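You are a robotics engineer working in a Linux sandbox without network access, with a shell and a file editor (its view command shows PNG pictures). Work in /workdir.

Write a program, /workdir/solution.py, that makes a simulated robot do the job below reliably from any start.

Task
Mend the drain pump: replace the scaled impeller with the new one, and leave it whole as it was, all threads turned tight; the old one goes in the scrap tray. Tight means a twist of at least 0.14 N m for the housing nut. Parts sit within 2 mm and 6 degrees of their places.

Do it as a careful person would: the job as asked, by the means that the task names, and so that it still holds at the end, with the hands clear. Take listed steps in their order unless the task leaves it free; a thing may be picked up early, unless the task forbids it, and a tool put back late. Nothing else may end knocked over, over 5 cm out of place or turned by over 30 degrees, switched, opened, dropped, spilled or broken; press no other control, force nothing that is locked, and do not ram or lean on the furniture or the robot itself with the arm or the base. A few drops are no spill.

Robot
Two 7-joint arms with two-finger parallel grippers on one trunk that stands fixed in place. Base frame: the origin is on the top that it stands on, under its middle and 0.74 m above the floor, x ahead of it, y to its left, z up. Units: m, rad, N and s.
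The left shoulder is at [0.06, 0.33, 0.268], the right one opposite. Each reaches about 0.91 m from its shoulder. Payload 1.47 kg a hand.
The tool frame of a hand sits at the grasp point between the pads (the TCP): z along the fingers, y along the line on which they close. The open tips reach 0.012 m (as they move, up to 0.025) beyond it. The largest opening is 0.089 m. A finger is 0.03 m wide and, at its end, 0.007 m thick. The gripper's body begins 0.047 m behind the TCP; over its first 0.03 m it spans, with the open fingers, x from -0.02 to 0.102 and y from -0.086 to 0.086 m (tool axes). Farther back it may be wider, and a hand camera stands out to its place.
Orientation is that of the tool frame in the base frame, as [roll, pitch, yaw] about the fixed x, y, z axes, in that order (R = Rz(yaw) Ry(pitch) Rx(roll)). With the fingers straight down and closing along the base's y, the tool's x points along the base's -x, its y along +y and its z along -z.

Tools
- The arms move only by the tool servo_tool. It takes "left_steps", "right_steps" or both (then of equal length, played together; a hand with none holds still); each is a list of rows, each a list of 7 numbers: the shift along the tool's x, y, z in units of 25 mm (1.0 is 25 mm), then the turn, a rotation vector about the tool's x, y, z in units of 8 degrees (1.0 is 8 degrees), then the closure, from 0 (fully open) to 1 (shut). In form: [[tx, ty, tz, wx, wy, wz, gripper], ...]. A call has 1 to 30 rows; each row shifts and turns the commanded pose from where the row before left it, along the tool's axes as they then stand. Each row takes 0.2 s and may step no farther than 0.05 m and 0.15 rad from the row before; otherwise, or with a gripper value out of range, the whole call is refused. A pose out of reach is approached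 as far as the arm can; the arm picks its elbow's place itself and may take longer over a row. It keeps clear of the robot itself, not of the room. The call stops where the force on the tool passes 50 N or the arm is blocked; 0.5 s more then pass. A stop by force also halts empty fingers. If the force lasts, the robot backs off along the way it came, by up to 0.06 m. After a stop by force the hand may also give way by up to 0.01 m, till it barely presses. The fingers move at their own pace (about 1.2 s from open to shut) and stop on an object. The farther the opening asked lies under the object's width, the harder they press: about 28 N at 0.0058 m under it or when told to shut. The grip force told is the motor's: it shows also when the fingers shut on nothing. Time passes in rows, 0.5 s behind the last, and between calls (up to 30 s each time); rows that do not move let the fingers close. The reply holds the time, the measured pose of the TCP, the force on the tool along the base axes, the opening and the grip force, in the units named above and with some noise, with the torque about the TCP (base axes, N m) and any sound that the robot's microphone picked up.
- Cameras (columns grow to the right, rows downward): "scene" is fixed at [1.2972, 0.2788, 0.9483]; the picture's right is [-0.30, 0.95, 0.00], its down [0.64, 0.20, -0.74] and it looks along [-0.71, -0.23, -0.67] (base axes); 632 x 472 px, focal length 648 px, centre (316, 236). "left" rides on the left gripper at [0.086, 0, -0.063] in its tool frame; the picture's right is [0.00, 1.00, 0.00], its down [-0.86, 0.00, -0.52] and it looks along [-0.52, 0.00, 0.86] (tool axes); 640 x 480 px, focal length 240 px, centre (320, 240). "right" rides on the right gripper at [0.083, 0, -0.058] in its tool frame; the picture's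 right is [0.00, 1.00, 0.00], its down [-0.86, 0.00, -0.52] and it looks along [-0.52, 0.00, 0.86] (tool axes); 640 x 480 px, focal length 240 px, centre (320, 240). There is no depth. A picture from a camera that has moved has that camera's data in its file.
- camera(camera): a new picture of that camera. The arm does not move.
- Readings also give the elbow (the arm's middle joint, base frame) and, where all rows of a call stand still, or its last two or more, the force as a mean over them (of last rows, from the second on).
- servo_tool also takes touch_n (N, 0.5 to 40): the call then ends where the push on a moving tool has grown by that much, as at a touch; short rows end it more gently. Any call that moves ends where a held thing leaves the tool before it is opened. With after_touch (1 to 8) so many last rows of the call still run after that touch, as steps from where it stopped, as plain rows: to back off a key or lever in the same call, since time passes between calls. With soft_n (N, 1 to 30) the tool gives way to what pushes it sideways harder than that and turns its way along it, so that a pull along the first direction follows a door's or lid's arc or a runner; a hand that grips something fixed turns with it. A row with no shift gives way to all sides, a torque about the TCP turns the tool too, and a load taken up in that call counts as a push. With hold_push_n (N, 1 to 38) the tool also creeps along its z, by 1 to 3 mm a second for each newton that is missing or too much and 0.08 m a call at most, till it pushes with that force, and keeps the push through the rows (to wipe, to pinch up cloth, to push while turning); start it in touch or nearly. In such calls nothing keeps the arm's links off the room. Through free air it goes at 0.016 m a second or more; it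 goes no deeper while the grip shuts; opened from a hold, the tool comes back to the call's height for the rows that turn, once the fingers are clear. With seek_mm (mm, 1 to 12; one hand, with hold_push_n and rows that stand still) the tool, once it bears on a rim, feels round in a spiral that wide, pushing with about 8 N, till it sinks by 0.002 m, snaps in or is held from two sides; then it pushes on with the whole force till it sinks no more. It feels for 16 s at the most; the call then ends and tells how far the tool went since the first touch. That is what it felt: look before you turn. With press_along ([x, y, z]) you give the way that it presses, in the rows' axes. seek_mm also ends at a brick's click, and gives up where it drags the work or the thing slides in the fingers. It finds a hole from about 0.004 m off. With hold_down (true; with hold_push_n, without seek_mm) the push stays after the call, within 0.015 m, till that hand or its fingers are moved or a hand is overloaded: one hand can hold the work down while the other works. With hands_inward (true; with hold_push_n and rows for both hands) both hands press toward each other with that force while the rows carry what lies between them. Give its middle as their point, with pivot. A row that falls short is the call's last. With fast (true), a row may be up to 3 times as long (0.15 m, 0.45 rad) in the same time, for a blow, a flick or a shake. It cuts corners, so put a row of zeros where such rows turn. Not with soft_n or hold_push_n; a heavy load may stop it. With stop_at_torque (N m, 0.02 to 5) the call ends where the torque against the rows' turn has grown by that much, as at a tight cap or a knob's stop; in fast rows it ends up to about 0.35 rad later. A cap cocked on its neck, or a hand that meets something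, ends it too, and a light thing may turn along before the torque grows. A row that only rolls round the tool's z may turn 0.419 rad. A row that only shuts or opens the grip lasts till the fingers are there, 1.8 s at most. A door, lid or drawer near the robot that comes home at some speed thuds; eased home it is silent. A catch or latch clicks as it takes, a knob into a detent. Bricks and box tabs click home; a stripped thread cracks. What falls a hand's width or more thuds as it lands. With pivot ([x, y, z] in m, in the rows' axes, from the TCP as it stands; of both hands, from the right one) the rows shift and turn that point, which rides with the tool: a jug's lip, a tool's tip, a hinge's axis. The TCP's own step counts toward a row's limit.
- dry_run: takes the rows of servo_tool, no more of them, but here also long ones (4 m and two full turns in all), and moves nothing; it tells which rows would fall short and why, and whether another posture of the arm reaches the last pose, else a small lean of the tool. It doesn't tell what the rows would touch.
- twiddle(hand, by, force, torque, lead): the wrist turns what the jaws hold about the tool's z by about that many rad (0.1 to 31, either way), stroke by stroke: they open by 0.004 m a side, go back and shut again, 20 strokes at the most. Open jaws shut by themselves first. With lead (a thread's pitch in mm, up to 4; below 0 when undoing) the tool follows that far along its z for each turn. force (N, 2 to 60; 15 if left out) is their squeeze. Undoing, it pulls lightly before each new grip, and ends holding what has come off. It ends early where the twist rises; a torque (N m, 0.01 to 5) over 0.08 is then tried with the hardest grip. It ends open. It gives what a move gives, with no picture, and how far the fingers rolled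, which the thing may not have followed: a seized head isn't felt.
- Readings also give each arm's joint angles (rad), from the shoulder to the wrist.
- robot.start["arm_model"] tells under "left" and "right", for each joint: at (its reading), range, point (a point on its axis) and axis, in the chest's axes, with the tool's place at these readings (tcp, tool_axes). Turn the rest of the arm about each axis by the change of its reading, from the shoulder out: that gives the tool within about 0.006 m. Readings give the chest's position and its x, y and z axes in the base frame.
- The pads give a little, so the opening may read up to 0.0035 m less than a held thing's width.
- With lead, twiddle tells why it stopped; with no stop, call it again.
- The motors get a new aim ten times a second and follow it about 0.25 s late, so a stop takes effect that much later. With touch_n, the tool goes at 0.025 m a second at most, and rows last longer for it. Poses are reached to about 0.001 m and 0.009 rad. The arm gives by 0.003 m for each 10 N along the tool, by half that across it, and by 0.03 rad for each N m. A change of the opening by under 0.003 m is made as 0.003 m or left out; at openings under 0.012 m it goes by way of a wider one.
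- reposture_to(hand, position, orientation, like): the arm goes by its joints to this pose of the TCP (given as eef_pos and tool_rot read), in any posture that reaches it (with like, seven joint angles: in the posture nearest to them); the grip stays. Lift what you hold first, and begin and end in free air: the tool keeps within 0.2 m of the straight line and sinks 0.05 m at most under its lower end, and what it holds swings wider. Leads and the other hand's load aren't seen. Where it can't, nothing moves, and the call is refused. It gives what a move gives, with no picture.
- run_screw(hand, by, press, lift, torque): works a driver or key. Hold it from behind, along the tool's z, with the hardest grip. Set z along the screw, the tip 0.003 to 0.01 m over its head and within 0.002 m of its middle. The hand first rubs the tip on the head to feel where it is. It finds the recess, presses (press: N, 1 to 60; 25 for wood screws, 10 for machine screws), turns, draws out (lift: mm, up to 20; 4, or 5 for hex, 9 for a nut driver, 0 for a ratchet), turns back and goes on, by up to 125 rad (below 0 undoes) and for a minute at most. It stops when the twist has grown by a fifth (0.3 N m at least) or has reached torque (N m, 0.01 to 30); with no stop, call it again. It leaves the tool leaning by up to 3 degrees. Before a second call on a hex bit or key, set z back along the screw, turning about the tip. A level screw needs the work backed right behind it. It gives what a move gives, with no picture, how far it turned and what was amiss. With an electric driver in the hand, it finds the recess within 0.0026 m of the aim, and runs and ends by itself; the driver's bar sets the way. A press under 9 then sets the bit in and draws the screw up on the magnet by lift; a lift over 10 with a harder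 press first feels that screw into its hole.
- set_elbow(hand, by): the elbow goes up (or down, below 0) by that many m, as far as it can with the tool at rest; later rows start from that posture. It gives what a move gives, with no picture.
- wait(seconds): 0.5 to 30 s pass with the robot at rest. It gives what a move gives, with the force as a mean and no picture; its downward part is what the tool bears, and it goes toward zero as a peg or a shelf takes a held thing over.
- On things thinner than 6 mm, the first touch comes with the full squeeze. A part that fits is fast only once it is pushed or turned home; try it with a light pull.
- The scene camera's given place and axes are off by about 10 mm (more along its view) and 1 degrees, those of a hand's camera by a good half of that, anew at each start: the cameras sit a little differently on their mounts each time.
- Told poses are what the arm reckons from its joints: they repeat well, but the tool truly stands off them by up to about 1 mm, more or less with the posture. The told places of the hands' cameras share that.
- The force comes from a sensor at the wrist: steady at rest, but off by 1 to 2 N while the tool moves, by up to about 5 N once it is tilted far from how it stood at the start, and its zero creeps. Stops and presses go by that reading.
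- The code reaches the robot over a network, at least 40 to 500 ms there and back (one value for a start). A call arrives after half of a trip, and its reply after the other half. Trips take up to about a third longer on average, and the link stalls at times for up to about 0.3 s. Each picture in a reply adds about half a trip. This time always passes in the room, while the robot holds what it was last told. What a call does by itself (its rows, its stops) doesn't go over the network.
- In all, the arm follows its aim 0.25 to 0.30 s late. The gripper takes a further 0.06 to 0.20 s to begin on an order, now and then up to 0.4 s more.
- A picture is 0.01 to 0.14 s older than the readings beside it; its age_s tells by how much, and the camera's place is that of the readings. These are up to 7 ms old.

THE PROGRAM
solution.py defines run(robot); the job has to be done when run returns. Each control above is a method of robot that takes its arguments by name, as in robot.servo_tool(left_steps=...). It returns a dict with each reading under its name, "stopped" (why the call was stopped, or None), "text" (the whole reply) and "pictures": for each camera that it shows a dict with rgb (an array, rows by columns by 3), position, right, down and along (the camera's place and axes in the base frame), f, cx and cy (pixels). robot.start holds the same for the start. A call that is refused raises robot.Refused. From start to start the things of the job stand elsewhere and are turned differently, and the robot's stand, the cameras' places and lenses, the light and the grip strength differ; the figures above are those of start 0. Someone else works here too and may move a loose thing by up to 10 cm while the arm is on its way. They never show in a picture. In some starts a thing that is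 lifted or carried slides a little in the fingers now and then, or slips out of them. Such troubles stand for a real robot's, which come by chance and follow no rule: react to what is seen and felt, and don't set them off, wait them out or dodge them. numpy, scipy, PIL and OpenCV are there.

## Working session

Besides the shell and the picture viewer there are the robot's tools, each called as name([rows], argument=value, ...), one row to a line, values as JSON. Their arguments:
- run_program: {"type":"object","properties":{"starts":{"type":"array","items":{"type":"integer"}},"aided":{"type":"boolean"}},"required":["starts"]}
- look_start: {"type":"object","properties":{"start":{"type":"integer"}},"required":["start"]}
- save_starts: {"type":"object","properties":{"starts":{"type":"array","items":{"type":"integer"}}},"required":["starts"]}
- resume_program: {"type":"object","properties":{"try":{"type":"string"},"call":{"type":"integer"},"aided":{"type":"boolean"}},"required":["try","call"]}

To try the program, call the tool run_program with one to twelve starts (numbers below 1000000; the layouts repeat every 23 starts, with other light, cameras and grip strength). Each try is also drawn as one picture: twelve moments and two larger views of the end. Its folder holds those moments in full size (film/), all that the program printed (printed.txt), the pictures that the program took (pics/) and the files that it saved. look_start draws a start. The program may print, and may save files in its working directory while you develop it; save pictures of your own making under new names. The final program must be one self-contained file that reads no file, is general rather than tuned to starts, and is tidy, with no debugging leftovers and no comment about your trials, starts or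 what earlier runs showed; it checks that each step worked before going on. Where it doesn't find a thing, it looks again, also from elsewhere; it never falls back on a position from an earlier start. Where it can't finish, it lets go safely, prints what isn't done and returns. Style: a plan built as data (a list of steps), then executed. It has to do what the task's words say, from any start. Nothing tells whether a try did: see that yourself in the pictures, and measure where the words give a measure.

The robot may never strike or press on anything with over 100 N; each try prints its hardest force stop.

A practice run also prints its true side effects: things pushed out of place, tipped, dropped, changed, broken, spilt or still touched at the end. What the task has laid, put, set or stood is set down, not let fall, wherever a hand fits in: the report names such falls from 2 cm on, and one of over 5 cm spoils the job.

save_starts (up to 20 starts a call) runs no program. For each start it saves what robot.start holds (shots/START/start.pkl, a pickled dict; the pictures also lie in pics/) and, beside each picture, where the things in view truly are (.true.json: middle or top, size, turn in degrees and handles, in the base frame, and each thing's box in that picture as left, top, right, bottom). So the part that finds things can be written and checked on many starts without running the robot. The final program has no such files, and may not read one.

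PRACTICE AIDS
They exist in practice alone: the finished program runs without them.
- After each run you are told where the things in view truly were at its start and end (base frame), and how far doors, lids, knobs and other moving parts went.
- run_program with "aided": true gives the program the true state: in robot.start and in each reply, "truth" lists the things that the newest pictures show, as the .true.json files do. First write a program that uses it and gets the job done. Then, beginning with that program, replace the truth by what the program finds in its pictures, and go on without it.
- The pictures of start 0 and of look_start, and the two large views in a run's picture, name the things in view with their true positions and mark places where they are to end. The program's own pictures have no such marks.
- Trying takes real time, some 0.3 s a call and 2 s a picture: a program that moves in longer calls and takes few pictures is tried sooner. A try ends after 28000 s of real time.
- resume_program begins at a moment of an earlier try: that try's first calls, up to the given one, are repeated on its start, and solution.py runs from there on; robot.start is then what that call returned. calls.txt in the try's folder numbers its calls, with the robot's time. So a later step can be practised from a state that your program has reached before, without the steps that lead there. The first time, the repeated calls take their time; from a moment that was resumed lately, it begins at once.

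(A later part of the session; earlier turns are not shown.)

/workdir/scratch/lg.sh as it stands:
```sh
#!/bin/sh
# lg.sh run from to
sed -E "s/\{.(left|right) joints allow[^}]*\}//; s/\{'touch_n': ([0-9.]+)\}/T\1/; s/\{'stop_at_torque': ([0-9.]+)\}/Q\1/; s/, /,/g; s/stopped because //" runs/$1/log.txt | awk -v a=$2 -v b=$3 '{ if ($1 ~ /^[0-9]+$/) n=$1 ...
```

View /workdir/runs/020_start16/film.png

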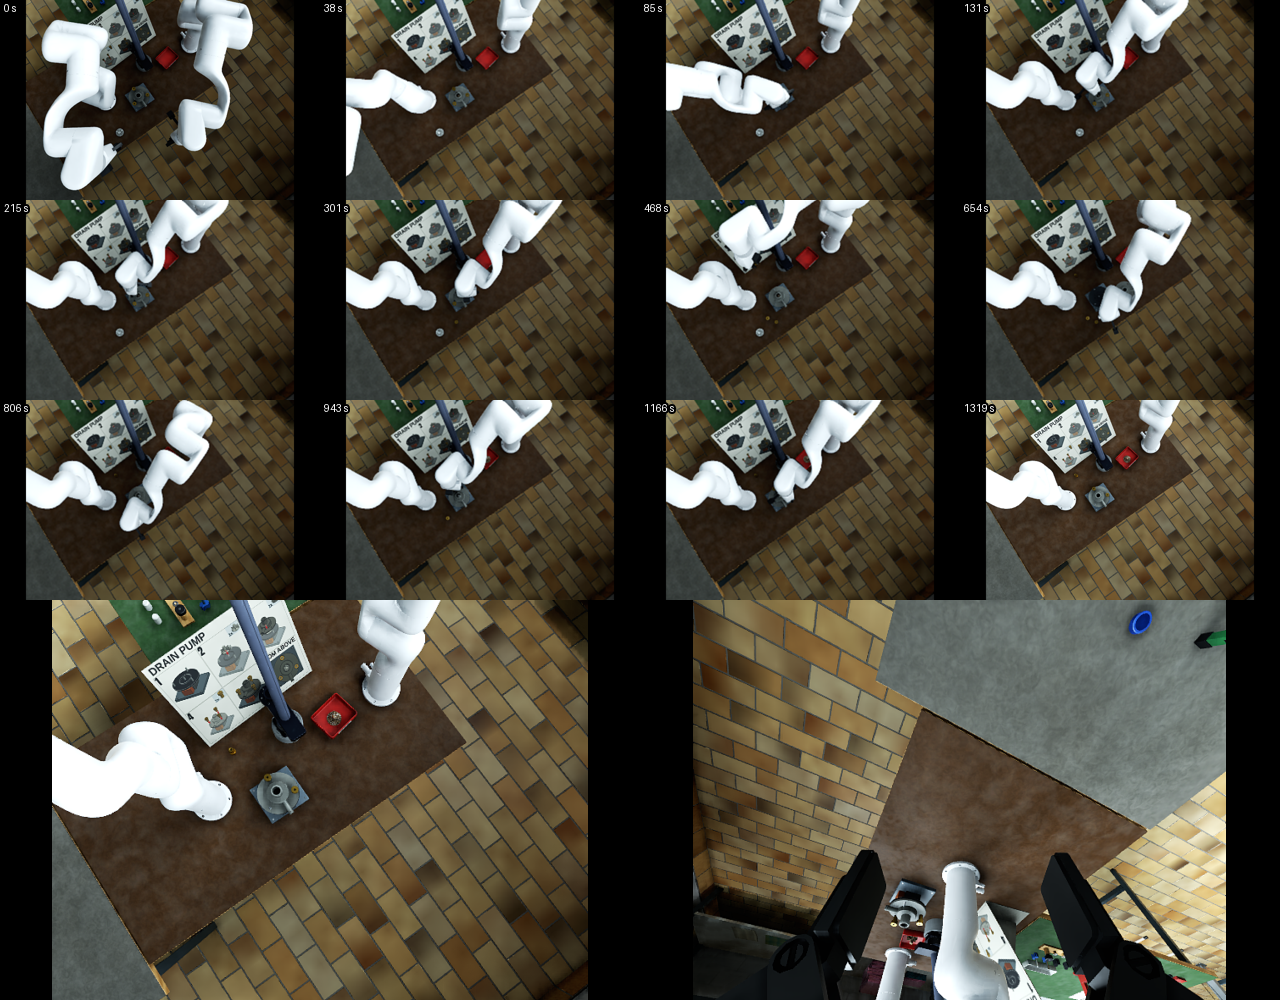

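```bash
cd /workdir; scratch/lg.sh 020_start16 28 50 200 | grep -a -E "repos|##"; echo ...; scratch/lg.sh 020_start16 176 205 215; echo ...;  scratch/lg.sh 020_start16 575 581 300
```

```text
29 t53 l repos like[1.06,-0.0,-0.76,1.57,-0.0,1.57,-0.0]  p [0.5096,0.1901,0.3919] q [0.79,0.0,-0.48,1.57,-0.0,1.57,0.0] F [0.1,0.1,-0.2] Tz -0.01 w 0.0887 0.1   
30 t55 l repos like[0.75,0.0,-1.45,1.57,0.0,1.57,-0.0]  p [0.419,0.6341,0.392] q [0.21,-0.01,-0.91,1.58,-0.01,1.57,0.01] F [0.0,0.2,-0.4] Tz 0.0 w 0.0887 0.0   
## measure the pump
31 t59 l repos like[0.91,-0.0,-1.8,1.57,-0.0,1.57,0.0]  p [0.3518,0.6994,0.3905] q [0.7,0.02,-1.62,1.57,0.02,1.57,-0.02] F [-0.1,0.2,-0.3] Tz -0.01 w 0.0887 0.1   
32 t62 l repos like[1.6,-0.0,-2.7,1.57,0.0,1.57,0.0]  p [0.2742,0.7492,0.3923] q [0.99,0.01,-2.1,1.57,0.01,1.57,-0.0] F [0.1,0.1,-0.3] Tz -0.01 w 0.0887 0.1   
33 t65 r repos like[-0.11,-0.5,0.26,1.93,0.0,1.71,-0.02]  p [0.3688,-0.2735,0.422] q [-0.1,-0.49,0.26,1.93,-0.01,1.71,-0.02] F [0.1,0.5,0.1] Tz -0.01 w 0.0887 0.1   
34 t68 r repos like[1.0,-1.0,0.0,2.29,0.0,1.85,-0.05]  p [0.15,-0.1908,0.3923] q [0.96,-1.0,0.01,2.29,0.01,1.85,-0.07] F [0.3,0.0,0.0] Tz 0.0 w 0.0887 0.0   
37 t74 r repos like[1.21,-1.1,0.0,2.9,0.0,1.34,1.21]  p [0.1273,-0.152,0.1994] q [1.17,-1.1,0.04,2.9,0.03,1.34,1.18] F [0.4,0.0,-0.2] Tz 0.0 w 0.0887 0.2   
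40 t80 r repos like[0.8,-1.06,0.0,3.0,-0.0,1.21,-1.29]  p [0.1942,-0.191,0.1597] q [0.8,-1.06,-0.01,3.0,-0.0,1.21,-1.29] F [0.2,0.2,-0.1] Tz 0.0 w 0.0887 0.1   
43 t84 r repos like[0.85,-0.84,-0.0,2.82,0.0,1.16,-2.29]  p [0.2174,-0.1518,0.1901] q [0.87,-0.84,-0.02,2.82,-0.01,1.16,-2.28] F [0.1,-0.2,0.1] Tz 0.0 w 0.0887 0.2   
46 t91 r repos like[1.12,-0.51,-0.91,1.99,-0.01,1.66,-1.51]  p [0.3899,-0.2731,0.3446] q [1.1,-0.49,-0.9,1.99,0.01,1.66,-1.54] F [-0.3,-0.1,-0.6] Tz 0.0 w 0.0887 0.1   
47 t93 r repos like[1.36,-0.26,-1.81,1.78,-0.0,1.62,-0.76]  p [0.4328,-0.5161,0.2815] q [1.33,-0.3,-1.75,1.78,-0.04,1.62,-0.73] F [0.2,0.3,-0.2] Tz 0.04 w 0.0887 0.2   
48 t96 r repos like[1.6,0.0,-2.7,1.57,0.0,1.57,0.0]  p [0.2748,-0.7499,0.3919] q [1.39,0.0,-2.48,1.57,0.0,1.57,0.0] F [0.1,0.2,0.0] Tz 0.0 w 0.0887 0.1   
49 t99 l repos like[1.17,-0.04,-1.05,1.63,0.0,1.56,0.02]  p [0.517,0.2756,0.3792] q [1.14,-0.04,-1.02,1.62,0.01,1.57,0.01] F [-0.1,-0.1,-0.4] Tz 0.0 w 0.0887 0.0   
50 t101 l repos like[1.35,-0.1,0.0,1.68,0.0,1.56,0.04]  p [0.1572,-0.1023,0.3922] q [1.36,-0.1,-0.01,1.68,0.0,1.56,0.04] F [0.2,-0.1,-0.3] Tz 0.0 w 0.0887 0.0   
...
176 t450 l servo 15r dz0.0 roll4.80 g0.63  p [0.1935,-0.1903,0.1122] q [0.93,0.39,0.42,1.92,-0.2,0.87,-2.26] F [0.2,0.1,-0.2] Tz 0.01 w 0.0336 0.1   
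177 t452 l servo 1r dz0.0 roll0.00 g1.00  p [0.1934,-0.1904,0.1123] q [0.93,0.39,0.42,1.92,-0.2,0.87,-2.26] F [0.3,0.0,0.0] Tz 0.01 w 0.0215 27.7   
178 t455 l servo 15r dz-0.8 roll-4.80 g1.00  p [0.1936,-0.1905,0.113] q [1.58,0.37,-0.28,1.92,0.14,0.87,2.3] F [1.3,-0.2,-0.1] Tz 0.0 w 0.0212 28.1   
179 t458 l servo 8r dz-5.0 roll0.00 g1.00 T4 p [0.1933,-0.1908,0.1182] q [1.58,0.36,-0.28,1.92,0.14,0.88,2.3] F [0.4,0.1,-0.7] Tz 0.0 w 0.0212 27.8   
180 camera left
  LOC third nut pump 0.006 err ([0.0,-0.6,-0.5],'') off [-1.1,0.2,0.5] tilt 0 
181 t460 l servo 3r dz-40.0 roll0.00 g1.00  p [0.1932,-0.1894,0.1583] q [1.58,0.3,-0.29,1.88,0.1,0.98,2.33] F [0.3,0.0,-0.7] Tz 0.0 w 0.0212 27.5   HELD [0.0,-0.3,-0.4] tilt 0
## lay the third nut aside
182 t462 l servo 6r dz-141.7 roll0.00 g1.00  p [0.1935,-0.1899,0.2996] q [1.56,0.21,-0.27,1.59,0.06,1.35,2.36] F [0.3,0.1,-0.7] Tz 0.0 w 0.0212 27.7   HELD [-0.1,0.6,-1.1] tilt 0
REFUSED reposture_to {'hand': 'left','position': [0.011978513699515747,-0.1519161355850459,0.2999988113661915],'like': [0.979018293245089,0.025254118230610148,0.7019071363486604,1.8108582467727332,-0.020977434287419
##   reposture_to was refused: it found no way there; nothing moved
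REFUSED reposture_to {'hand': 'left','position': [0.011978460181832407,-0.15191617607916139,0.2995988230423699],'like': [0.9791055052085031,0.025319373063568674,0.7018251262784342,1.811938127565369,-0.02102555857944
##   reposture_to was refused: it found no way there; nothing moved
183 t468 l repos like[0.98,0.03,0.7,1.81,-0.02,1.31,-0.93]  p [0.0116,-0.1515,0.2994] q [1.15,0.02,0.53,1.81,-0.02,1.31,-0.94] F [0.2,0.3,-0.7] Tz 0.0 w 0.0212 0.0   HELD [-0.5,0.2,-0.3] tilt 0
184 t469 l servo 8r dz202.2 roll-0.00 g1.00  p [0.0122,-0.1514,0.2916] q [1.15,0.03,0.53,1.83,-0.02,1.3,-0.93] F [0.2,-0.1,-0.5] Tz 0.0 w 0.0 22.9 stopped in row 1 (left hand): the held thing left the tool; the comm
##   the third nut slipped out of the fingers
185 t471 l repos like[1.63,-0.12,0.0,1.99,0.0,1.27,-0.47]  p [0.0344,-0.1119,0.2917] q [1.57,-0.12,0.06,1.99,0.0,1.27,-0.47] F [0.0,0.2,-0.1] Tz 0.0 w 0.0 23.3   
186 t473 l servo 6r dz121.7 roll0.01 g1.00  p [0.0349,-0.1134,0.1699] q [1.54,-0.02,0.09,2.24,0.0,0.92,-0.48] F [0.2,0.0,0.0] Tz 0.01 w 0.0 22.5   
187 camera left
  LOC third nut 0.13 (array([-0.0359,-0.19  , 0.    ]),0.0)
188 t476 l repos like[1.19,0.3,0.62,1.89,-0.21,1.01,-0.46]  p [-0.0361,-0.1903,0.1701] q [1.18,0.31,0.63,1.89,-0.22,1.02,-0.45] F [0.1,0.2,-0.2] Tz 0.0 w 0.0 22.2   
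189 t478 l servo 4r dz69.6 roll0.00 g0.63  p [-0.0366,-0.1892,0.1003] q [1.21,0.41,0.59,1.97,-0.3,0.84,-0.4] F [-0.2,0.2,-0.2] Tz 0.0 w 0.0328 0.2   
190 camera left
  LOC third nut 0.015 (array([-0.0363,-0.1909, 0.    ]),0.0)
191 t480 l servo 2r dz-0.2 roll-0.00 g0.63  p [-0.0352,-0.1914,0.1004] q [1.21,0.42,0.59,1.96,-0.31,0.84,-0.39] F [0.2,0.3,-0.2] Tz 0.01 w 0.0328 0.0   
192 t481 l servo 2r dz-0.1 roll0.00 g0.63  p [-0.0363,-0.1919,0.1005] q [1.22,0.42,0.58,1.95,-0.31,0.86,-0.39] F [0.2,0.2,0.0] Tz 0.0 w 0.0328 0.1   
193 t482 l servo 2r dz0.0 roll0.00 g0.63  p [-0.0371,-0.1901,0.1003] q [1.21,0.42,0.59,1.96,-0.3,0.84,-0.4] F [0.3,0.1,0.0] Tz 0.01 w 0.0328 0.2   
194 t484 l servo 2r dz-0.2 roll0.00 g0.63  p [-0.036,-0.1913,0.1008] q [1.22,0.42,0.59,1.96,-0.31,0.86,-0.39] F [0.3,0.2,-0.1] Tz 0.01 w 0.0328 0.0   
195 t487 l servo 3r dz55.3 roll0.00 g0.63 T6 p [-0.036,-0.1912,0.0453] q [1.25,0.53,0.53,1.98,-0.4,0.74,-0.33] F [0.2,0.2,0.0] Tz 0.01 w 0.0328 0.0   
196 t489 l servo 1r dz0.0 roll0.00 g1.00  p [-0.036,-0.1913,0.0455] q [1.25,0.53,0.53,1.98,-0.4,0.74,-0.33] F [0.2,0.0,0.1] Tz 0.01 w 0.0136 27.5   
##   the third nut is not between the fingers
197 t491 l servo 1r dz0.0 roll0.00 g0.71  p [-0.036,-0.1913,0.0455] q [1.25,0.53,0.53,1.98,-0.4,0.74,-0.33] F [0.2,0.1,0.0] Tz 0.01 w 0.0255 0.1   
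198 t494 l servo 3r dz-50.0 roll0.00 g0.71 T15 p [-0.0363,-0.1905,0.0958] q [1.21,0.43,0.59,1.96,-0.32,0.84,-0.38] F [0.1,0.2,-0.1] Tz 0.01 w 0.0261 0.1   
## lift the housing off and lay it aside
199 t496 l servo 8r dz-204.2 roll0.00 g0.41  p [-0.0361,-0.1897,0.3004] q [1.15,0.22,0.69,1.62,-0.14,1.36,-0.5] F [0.1,0.2,-0.2] Tz -0.01 w 0.0519 0.1   
200 t498 l repos like[1.34,0.03,0.0,1.8,0.0,1.31,-0.76]  p [0.1718,-0.1441,0.2995] q [1.23,0.03,0.11,1.8,-0.0,1.31,-0.76] F [0.1,0.1,-0.3] Tz 0.0 w 0.0516 0.0   
201 t500 l servo 6r dz128.5 roll-0.00 g0.41  p [0.1697,-0.1452,0.1709] q [1.21,0.12,0.14,2.06,-0.02,0.96,-0.74] F [-0.2,0.3,0.0] Tz -0.01 w 0.0519 0.1   
202 t502 l servo 2r dz-0.1 roll0.00 g0.41  p [0.1697,-0.1454,0.1714] q [1.21,0.12,0.14,2.06,-0.02,0.96,-0.74] F [0.0,0.3,-0.2] Tz -0.01 w 0.0516 0.1   
203 t503 l servo 2r dz0.4 roll-0.00 g0.41  p [0.1714,-0.1453,0.1714] q [1.21,0.12,0.14,2.06,-0.02,0.96,-0.75] F [0.0,0.2,-0.1] Tz 0.0 w 0.0519 0.0   
204 t504 l servo 2r dz0.4 roll-0.00 g0.41  p [0.1703,-0.1448,0.1713] q [1.21,0.12,0.14,2.07,-0.02,0.96,-0.74] F [0.2,0.0,-0.2] Tz -0.01 w 0.0516 0.0   
205 t508 l servo 3r dz55.3 roll0.00 g0.41 T6 p [0.1703,-0.1449,0.1154] q [1.31,0.21,0.04,2.13,-0.01,0.81,-0.74] F [0.1,0.1,0.1] Tz 0.01 w 0.0516 0.2   
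...
575 t1297 l servo 4r dz0.0 roll0.05 g1.00  p [0.1941,-0.1006,0.1104] q [1.14,0.11,0.13,2.28,-0.02,0.76,-0.03] F [-2.2,-2.1,-0.7] Tz 0.13 w 0.0215 27.8   
576 t1299 l servo 4r dz0.0 roll0.05 g1.00  p [0.1941,-0.1004,0.1104] q [1.14,0.11,0.13,2.28,-0.02,0.75,-0.08] F [-2.0,-1.9,-0.7] Tz 0.19 w 0.0215 28.1   
577 t1301 l servo 1r dz0.0 roll0.00 g0.62  p [0.1953,-0.1002,0.1103] q [1.14,0.11,0.13,2.28,-0.02,0.75,-0.09] F [-0.3,0.4,-0.7] Tz 0.0 w 0.0336 0.1   
578 t1302 l servo 3r dz-40.0 roll0.00 g0.62  p [0.1949,-0.1001,0.1508] q [1.13,0.04,0.14,2.24,-0.0,0.87,-0.1] F [-0.3,0.4,-0.8] Tz 0.0 w 0.0336 0.0   
## screw the third nut on tight
579 t1304 l servo 6r dz-149.2 roll0.00 g0.63  p [0.1942,-0.1007,0.2992] q [1.11,-0.1,0.15,1.94,0.02,1.29,-0.12] F [-0.3,0.3,-0.8] Tz 0.01 w 0.0336 0.2   
580 t1306 l repos like[1.14,0.22,0.7,1.62,-0.14,1.36,-0.5]  p [0.1262,-0.136,0.3207] q [1.16,-0.03,0.27,1.81,0.0,1.36,-0.2] F [-5.1,-0.9,0.7] Tz -0.04 w 0.0336 0.1 stopped (left hand): the arm was blocked (arm near the other arm); the commanded pose is n {'stops so far': 1,'stopped (left hand)': 'th
##   the left arm was stopped (left hand): the arm was blocked (arm near the other arm); the commanded pose is now the measured one
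REFUSED reposture_to {'hand': 'left','position': [-0.03628692404083195,-0.19092125975089763,0.32069757812898286],'like': [1.1443890690420049,0.22293039100844234,0.6997165902037886,1.5565915943947477,-0.14459656345998603,1.414969807538605,-0.5017750953667326],'orientation': [-3.1415866294916563,-1.17
##   reposture_to was refused: it found no way there; nothing moved
REFUSED reposture_to {'hand': 'left','position': [-0.03628692404083195,-0.19092125975089763,0.32069757812898286],'like': [1.1443890690420049,0.22293039100844234,0.6997165902037886,1.5565915943947477,-0.14459656345998603,1.414969807538605,-0.5017750953667326],'orientation': [-3.1415866294916563,-1.17
##   reposture_to was refused: it found no way there; nothing moved
REFUSED reposture_to {'hand': 'left','position': [-0.03628692404083195,-0.19092125975089763,0.32069757812898286],'like': [1.1443890690420049,0.22293039100844234,0.6997165902037886,1.5565915943947477,-0.14459656345998603,1.414969807538605,-0.5017750953667326],'orientation': [-3.1415866294916563,-1.17
##   reposture_to was refused: it found no way there; nothing moved
REFUSED reposture_to {'hand': 'left','position': [-0.03628692404083195,-0.19092125975089763,0.32069757812898286],'like': [1.1443890690420049,0.22293039100844234,0.6997165902037886,1.5565915943947477,-0.14459656345998603,1.414969807538605,-0.5017750953667326],'orientation': [-3.1415866294916563,-1.17
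##   reposture_to was refused: it found no way there; nothing moved
REFUSED reposture_to {'hand': 'left','position': [-0.03628692404083195,-0.19092125975089763,0.32069757812898286],'like': [1.1443890690420049,0.22293039100844234,0.6997165902037886,1.5565915943947477,-0.14459656345998603,1.414969807538605,-0.5017750953667326],'orientation': [-3.1415866294916563,-1.17
##   reposture_to was refused: it found no way there; nothing moved
581 t1310 l servo 4r dz-71.4 roll0.00 g0.63  p [0.1379,-0.1336,0.3895] q [1.14,-0.0,0.26,1.58,-0.0,1.57,-0.2] F [-0.2,0.4,-0.9] Tz 0.0 w 0.0336 0.0   
```

```bash
cd /workdir; scratch/lg.sh 020_start16 250 352 215 | sed -E 's/ q \[[^]]*\]//; s/like\[[^]]*\]//'
```

```text
250 t599 l servo 2r dz-0.4 roll-0.00 g0.66  p [0.2998,-0.1504,0.0958] F [0.0,0.0,0.0] Tz 0.0 w 0.0296 0.1   
251 t600 l servo 2r dz0.8 roll-0.00 g0.66  p [0.3005,-0.1493,0.0947] F [0.0,0.0,-0.1] Tz 0.0 w 0.0296 0.1   
252 t604 l servo 3r dz54.7 roll0.00 g0.66 T6 p [0.301,-0.1503,0.0402] F [0.0,0.0,0.0] Tz 0.01 w 0.0296 0.0   
253 t605 l servo 1r dz0.0 roll0.00 g1.00  p [0.301,-0.1503,0.0403] F [0.2,0.0,0.0] Tz 0.0 w 0.0148 27.7   
254 camera left
  LOC new impeller 0.006 (array([ 0.3011,-0.149 , 0.    ]),np.float64(0.10471975511965978))
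255 t609 l servo 3r dz-55.0 roll0.00 g1.00 T20 p [0.3006,-0.1504,0.0951] F [0.0,0.0,-0.3] Tz 0.0 w 0.0148 28.2   
256 t611 l servo 3r dz-56.2 roll0.00 g1.00  p [0.3001,-0.1507,0.1516] F [0.0,0.0,-0.1] Tz 0.0 w 0.0148 28.4   
257 t612 l repos   p [0.1679,-0.1461,0.1506] F [-0.1,0.2,-0.7] Tz 0.0 w 0.0148 4.4   
258 camera left
  LOC new impeller 0.006 (array([ 0.1693,-0.1445, 0.1103]),np.float64(0.5235987755982988))
259 t615 l servo 3r dz26.3 roll0.00 g1.00  p [0.1708,-0.1456,0.1248] F [0.0,0.0,-0.2] Tz 0.0 w 0.0148 28.0   
260 t616 l servo 2r dz0.5 roll0.00 g1.00  p [0.1692,-0.1459,0.1247] F [0.1,0.0,-0.2] Tz 0.0 w 0.0148 27.7   
261 t619 l servo 25r dz28.4 roll0.00 g1.00 T3.5 p [0.1704,-0.1467,0.1143] F [0.2,0.0,-0.3] Tz -0.01 w 0.0148 27.9 stopped in row 10 (left hand): the force on the tool changed b
262 t620 l servo 3r dz-30.0 roll0.00 g1.00  p [0.1703,-0.1463,0.1448] F [0.1,-0.1,-0.3] Tz -0.01 w 0.0148 27.9   
263 t622 l repos   p [0.3003,-0.1533,0.1444] F [-0.1,-0.1,-0.5] Tz 0.0 w 0.0148 28.0   
264 t624 l servo 3r dz49.1 roll0.00 g1.00  p [0.2993,-0.1533,0.0962] F [0.1,-0.1,-0.3] Tz 0.0 w 0.0148 27.6   
265 t629 l servo 25r dz59.9 roll0.00 g1.00 T3.5 p [0.3002,-0.1541,0.0404] F [0.0,-0.1,0.4] Tz -0.01 w 0.0148 28.0 stopped in row 23 (left hand): the force on the tool changed by
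266 t631 l servo 1r dz0.0 roll0.00 g0.70  p [0.3002,-0.1541,0.0404] F [-0.1,0.0,-0.1] Tz 0.0 w 0.0267 0.0   
267 t632 l servo 3r dz-55.0 roll0.00 g0.70  p [0.3,-0.1539,0.0954] F [-0.3,0.0,-0.3] Tz 0.0 w 0.0267 0.1   
##   the new impeller did not go all the way down
268 t634 l servo 1r dz0.0 roll0.00 g0.56  p [0.2998,-0.1537,0.0949] F [0.1,0.2,-0.1] Tz 0.0 w 0.0389 0.0   
269 t637 l servo 3r dz-50.0 roll0.00 g0.56 T15 p [0.3002,-0.1537,0.1448] F [0.0,0.2,-0.1] Tz -0.01 w 0.0389 0.0   
270 t639 l servo 3r dz49.8 roll-0.01 g0.66  p [0.3005,-0.1518,0.0951] F [0.0,0.2,0.1] Tz 0.01 w 0.0299 0.1   
271 camera left
  LOC new impeller 0.015 (array([ 0.2995,-0.1527, 0.    ]),np.float64(0.0))
272 t641 l servo 2r dz0.1 roll-0.01 g0.66  p [0.2993,-0.1536,0.0952] F [0.0,0.0,-0.2] Tz 0.0 w 0.0299 0.0   
273 t642 l servo 2r dz0.2 roll0.00 g0.66  p [0.3,-0.1525,0.0951] F [0.1,0.0,-0.2] Tz 0.0 w 0.0299 0.1   
274 t644 l servo 2r dz0.1 roll0.00 g0.66  p [0.2987,-0.1528,0.0953] F [0.0,0.0,0.0] Tz 0.0 w 0.0299 0.0   
275 t645 l servo 2r dz0.3 roll-0.01 g0.66  p [0.3003,-0.1525,0.0952] F [0.0,0.1,0.0] Tz 0.0 w 0.0299 0.0   
276 t648 l servo 3r dz55.2 roll0.00 g0.66 T6 p [0.2989,-0.1529,0.0395] F [0.0,0.1,-0.1] Tz 0.0 w 0.0299 0.0   
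277 t650 l servo 1r dz0.0 roll0.00 g1.00  p [0.299,-0.1529,0.0396] F [0.0,0.1,0.1] Tz 0.01 w 0.0148 27.8   
278 camera left
  LOC new impeller 0.006 (array([ 0.3003,-0.1519, 0.    ]),np.float64(0.03490658503988659))
279 t654 l servo 3r dz-55.0 roll0.00 g1.00 T20 p [0.2992,-0.1526,0.0941] F [-0.1,0.1,-0.4] Tz 0.0 w 0.0148 27.9   
280 t656 l servo 3r dz-56.5 roll0.00 g1.00  p [0.2988,-0.1526,0.1515] F [0.1,0.1,-0.3] Tz 0.0 w 0.0148 27.3   
281 t657 l repos   p [0.1677,-0.1449,0.1504] F [0.0,-0.1,-0.1] Tz 0.0 w 0.0148 28.2   
282 camera left
  LOC new impeller 0.006 (array([ 0.1703,-0.1446, 0.1108]),np.float64(0.5235987755982988))
283 t659 l servo 3r dz26.8 roll-0.00 g1.00  p [0.1693,-0.1454,0.1238] F [0.1,0.0,-0.2] Tz 0.01 w 0.0148 27.8   
284 t661 l servo 2r dz0.2 roll0.00 g1.00  p [0.1693,-0.1455,0.124] F [0.1,0.1,-0.2] Tz 0.01 w 0.0148 28.5   
285 t662 l servo 2r dz0.4 roll0.00 g1.00  p [0.168,-0.1456,0.1236] F [0.0,0.1,-0.2] Tz 0.01 w 0.0148 27.7   
286 t663 l servo 2r dz0.0 roll0.00 g1.00  p [0.1688,-0.1448,0.1235] F [-0.1,0.0,-0.3] Tz 0.01 w 0.0148 27.6   
287 t669 l servo 25r dz27.9 roll0.00 g1.00 T3.5 p [0.1693,-0.1453,0.0996] F [0.3,0.1,0.5] Tz 0.0 w 0.0148 27.8 stopped in row 22 (left hand): the force on the tool changed by 
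288 t670 l servo 1r dz0.0 roll0.00 g0.70  p [0.1683,-0.1451,0.0995] F [0.1,-0.1,-0.1] Tz 0.0 w 0.0267 0.1   
289 t672 l servo 3r dz-55.0 roll0.00 g0.70  p [0.1689,-0.1457,0.1544] F [0.0,0.1,-0.3] Tz 0.0 w 0.0267 0.0   
290 camera left
  LOC new impeller 0.01 (array([ 0.1701,-0.1441, 0.06  ]),np.float64(0.5061454830783556))
## set the housing on the studs
291 t675 l repos   p [0.2205,0.0065,0.155] F [0.0,0.1,-0.2] Tz 0.01 w 0.0267 0.0   
292 t676 l servo 3r dz44.0 roll0.00 g0.41  p [0.2209,0.0065,0.1101] F [0.1,0.1,-0.2] Tz 0.01 w 0.0519 0.0   
293 camera left
  LOC housing 0.015 (array([0.2218,0.0073,0.    ]),np.float64(7.3198112515978755))
294 t679 l servo 2r dz-0.9 roll0.00 g0.41  p [0.2219,0.0071,0.1117] F [-0.1,0.1,-0.1] Tz 0.0 w 0.0519 0.1   
295 t681 l servo 2r dz0.7 roll-0.01 g0.41  p [0.2223,0.0078,0.1106] F [-0.1,0.0,0.0] Tz 0.01 w 0.0519 0.1   
296 t682 l servo 2r dz-0.4 roll0.00 g0.41  p [0.2222,0.0077,0.1106] F [-0.1,0.1,0.0] Tz 0.01 w 0.0519 0.1   
297 t684 l servo 2r dz-0.4 roll0.00 g0.41  p [0.2207,0.0076,0.1114] F [-0.1,0.0,0.0] Tz 0.0 w 0.0519 0.1   
298 t687 l servo 3r dz55.4 roll0.00 g0.41 T6 p [0.2215,0.0072,0.056] F [0.0,0.1,0.1] Tz 0.0 w 0.0519 0.1   
299 t689 l servo 1r dz0.0 roll0.00 g1.00  p [0.2215,0.0073,0.0561] F [0.1,0.0,0.0] Tz 0.0 w 0.0319 28.0   
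300 camera left
  LOC housing 0.006 (array([0.2227,0.0074,0.    ]),np.float64(7.320046595601291))
301 t693 l servo 3r dz-55.0 roll0.00 g1.00 T20 p [0.2222,0.0076,0.1108] F [-0.1,-0.1,-1.3] Tz 0.0 w 0.0319 28.1   
302 t695 l servo 4r dz-60.3 roll0.00 g1.00  p [0.2224,0.0072,0.1715] F [0.0,0.0,-1.2] Tz 0.0 w 0.0319 27.6   
303 t697 l repos   p [0.169,-0.1452,0.1709] F [0.1,-0.1,-1.2] Tz 0.01 w 0.0319 27.9   
304 camera left
  LOC housing 0.006 (array([ 0.1702,-0.1441, 0.1148]),np.float64(6.265004751033351))
305 t699 l repos   p [0.2192,0.0091,0.1706] F [0.4,-0.3,-1.3] Tz 0.02 w 0.0319 28.1   
306 t701 l servo 3r dz59.5 roll0.00 g1.00  p [0.2184,0.0081,0.1115] F [0.0,0.1,-1.0] Tz 0.01 w 0.0319 27.3   
307 t706 l servo 25r dz59.4 roll0.00 g1.00 T3.5 p [0.2182,0.0082,0.0561] F [-0.1,0.0,-0.4] Tz 0.0 w 0.0319 28.2 stopped in row 23 (left hand): the force on the tool changed b
308 t708 l servo 1r dz0.0 roll0.00 g0.51  p [0.2182,0.0083,0.056] F [-0.1,0.2,-0.2] Tz 0.01 w 0.0444 0.1   
309 t710 l servo 3r dz-55.0 roll0.00 g0.51  p [0.2183,0.0088,0.1111] F [0.1,0.0,-0.2] Tz 0.0 w 0.0444 0.1   
##   the housing slid in the fingers
310 t711 l servo 1r dz0.0 roll0.00 g0.36  p [0.2182,0.0087,0.1112] F [0.0,0.0,-0.2] Tz 0.0 w 0.0563 0.1   
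311 t714 l servo 3r dz-50.0 roll0.00 g0.36 T15 p [0.2184,0.0083,0.1609] F [0.0,0.0,-0.2] Tz 0.0 w 0.0563 0.0   
312 t718 l repos   p [0.2195,0.0085,0.1608] F [0.0,0.0,-0.1] Tz 0.0 w 0.0563 0.1   
313 t719 l servo 3r dz49.8 roll-0.00 g0.41  p [0.2191,0.0068,0.1108] F [0.0,0.1,-0.3] Tz 0.01 w 0.0525 0.1   
314 camera left
  LOC housing 0.015 (array([0.2188,0.0081,0.    ]),np.float64(6.795000923219696))
315 t721 l servo 2r dz-0.2 roll-0.00 g0.41  p [0.2191,0.0088,0.1112] F [-0.1,0.1,-0.3] Tz 0.0 w 0.0525 0.2   
316 t723 l servo 2r dz0.2 roll0.00 g0.41  p [0.2185,0.0079,0.1109] F [0.1,0.0,-0.4] Tz 0.01 w 0.0525 0.1   
317 t726 l servo 3r dz54.9 roll0.00 g0.41 T6 p [0.2186,0.0075,0.0557] F [0.0,0.0,0.0] Tz 0.01 w 0.0525 0.1   
318 t728 l servo 1r dz0.0 roll0.00 g1.00  p [0.2186,0.0075,0.0559] F [-0.1,0.2,-0.1] Tz 0.01 w 0.0319 27.9   
319 camera left
  LOC housing 0.006 (array([0.2186,0.0081,0.    ]),np.float64(6.7941254519467105))
320 t732 l servo 3r dz-55.0 roll0.00 g1.00 T20 p [0.2187,0.0079,0.1109] F [0.0,-0.1,-1.3] Tz 0.0 w 0.0319 27.4   
321 t734 l servo 4r dz-60.0 roll0.00 g1.00  p [0.2189,0.0078,0.1717] F [-0.1,-0.1,-1.3] Tz 0.0 w 0.0319 27.5   
322 t735 l repos   p [0.1702,-0.1459,0.171] F [0.1,0.1,-1.1] Tz 0.0 w 0.0319 28.5   
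323 camera left
  LOC housing 0.006 (array([ 0.1703,-0.1444, 0.1151]),np.float64(6.278533607583455))
324 t737 l servo 3r dz27.1 roll0.00 g1.00  p [0.1702,-0.1442,0.1437] F [0.1,-0.2,-1.2] Tz 0.0 w 0.0319 28.5   
325 t739 l servo 2r dz-0.2 roll-0.00 g1.00  p [0.1705,-0.1461,0.1442] F [0.0,-0.1,-1.2] Tz 0.01 w 0.0319 28.2   
326 t740 l servo 2r dz0.3 roll0.00 g1.00  p [0.1705,-0.1459,0.1439] F [-0.1,-0.2,-1.4] Tz 0.0 w 0.0319 28.3   
327 t742 l servo 2r dz-0.0 roll0.00 g1.00  p [0.1697,-0.1455,0.1434] F [0.0,-0.1,-1.4] Tz 0.0 w 0.0319 27.4   
328 t748 l servo 29r dz31.5 roll0.00 g1.00 T3.5 p [0.171,-0.1459,0.1162] F [-0.1,-0.3,0.2] Tz 0.0 w 0.0319 27.6 stopped in row 26 (left hand): the force on the tool changed by 
329 t749 l servo 1r dz0.0 roll0.00 g0.51  p [0.171,-0.146,0.1162] F [0.0,-0.1,-0.1] Tz 0.01 w 0.0444 0.1   
330 t751 l servo 3r dz-55.0 roll0.00 g0.51  p [0.1697,-0.1452,0.1715] F [-0.2,-0.2,-0.2] Tz 0.01 w 0.0444 0.0   
331 camera left
  LOC housing 0.01 None
## The housing does not show at its place.
## screw the first nut on tight
332 t753 l repos   p [0.2848,-0.2482,0.1715] F [0.1,0.0,-0.3] Tz 0.01 w 0.0444 0.0   
333 t755 l servo 4r dz71.0 roll0.00 g0.63  p [0.2839,-0.2484,0.1001] F [-0.1,-0.1,-0.1] Tz 0.0 w 0.0331 0.1   
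334 camera left
  LOC first nut 0.015 (array([ 0.2835,-0.2465,-0.    ]),0.0)
335 t757 l servo 2r dz-0.4 roll-0.01 g0.63  p [0.2837,-0.247,0.1005] F [0.0,-0.1,-0.3] Tz 0.01 w 0.0331 0.1   
336 t759 l servo 2r dz-0.0 roll0.00 g0.63  p [0.2838,-0.247,0.1005] F [0.0,-0.1,-0.4] Tz 0.01 w 0.0331 0.0   
337 t760 l servo 2r dz-0.0 roll0.00 g0.63  p [0.2836,-0.2455,0.1005] F [0.0,-0.1,-0.2] Tz 0.01 w 0.0331 0.1   
338 t761 l servo 2r dz-0.0 roll0.00 g0.63  p [0.2837,-0.2472,0.1004] F [0.0,-0.1,-0.2] Tz 0.01 w 0.0331 0.0   
339 t765 l servo 3r dz54.9 roll0.00 g0.63 T6 p [0.2832,-0.2469,0.0455] F [0.1,-0.1,-0.2] Tz 0.01 w 0.0331 0.0   
340 t766 l servo 1r dz0.0 roll0.00 g1.00  p [0.2832,-0.2469,0.0457] F [0.1,0.0,0.0] Tz 0.01 w 0.0215 28.3   
341 camera left
  LOC first nut 0.006 None
342 t770 l servo 3r dz-55.0 roll0.00 g1.00 T20 p [0.2836,-0.2463,0.1007] F [0.1,-0.2,-0.8] Tz 0.01 w 0.0215 28.2   
343 t772 l servo 4r dz-60.0 roll0.00 g1.00  p [0.2829,-0.2468,0.1614] F [0.0,-0.2,-0.8] Tz 0.0 w 0.0215 28.2   
344 t774 l repos   p [0.1186,-0.1442,0.1607] F [0.2,-0.1,-0.7] Tz 0.01 w 0.0215 27.6   
345 camera left
  LOC first nut 0.006 (array([ 0.1193,-0.1429, 0.115 ]),0.0)
346 t778 l repos   p [0.284,-0.2486,0.1604] F [0.2,-0.1,-0.7] Tz 0.0 w 0.0215 27.5   
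347 t779 l servo 3r dz59.7 roll-0.00 g1.00  p [0.2836,-0.2484,0.1011] F [0.1,0.0,-0.8] Tz 0.02 w 0.0215 27.6   
348 t785 l servo 25r dz59.4 roll0.00 g1.00 T3.5 p [0.2836,-0.2488,0.0457] F [0.0,-0.2,0.2] Tz 0.01 w 0.0215 28.1 stopped in row 23 (left hand): the force on the tool changed b
349 t787 l servo 1r dz0.0 roll0.00 g0.62  p [0.2836,-0.2487,0.0456] F [0.0,-0.2,-0.2] Tz 0.01 w 0.0336 0.1   
350 t788 l servo 3r dz-55.0 roll0.00 g0.62  p [0.2836,-0.2477,0.1012] F [0.0,-0.1,-0.3] Tz 0.01 w 0.0336 0.0   
##   the first nut slid in the fingers
351 t790 l servo 1r dz0.0 roll0.00 g0.49  p [0.2837,-0.2477,0.1008] F [-0.1,-0.2,-0.3] Tz 0.01 w 0.0455 0.1   
352 t793 l servo 3r dz-50.0 roll0.00 g0.49 T15 p [0.2836,-0.2484,0.1509] F [0.0,-0.1,-0.4] Tz 0.01 w 0.0455 0.1   
```

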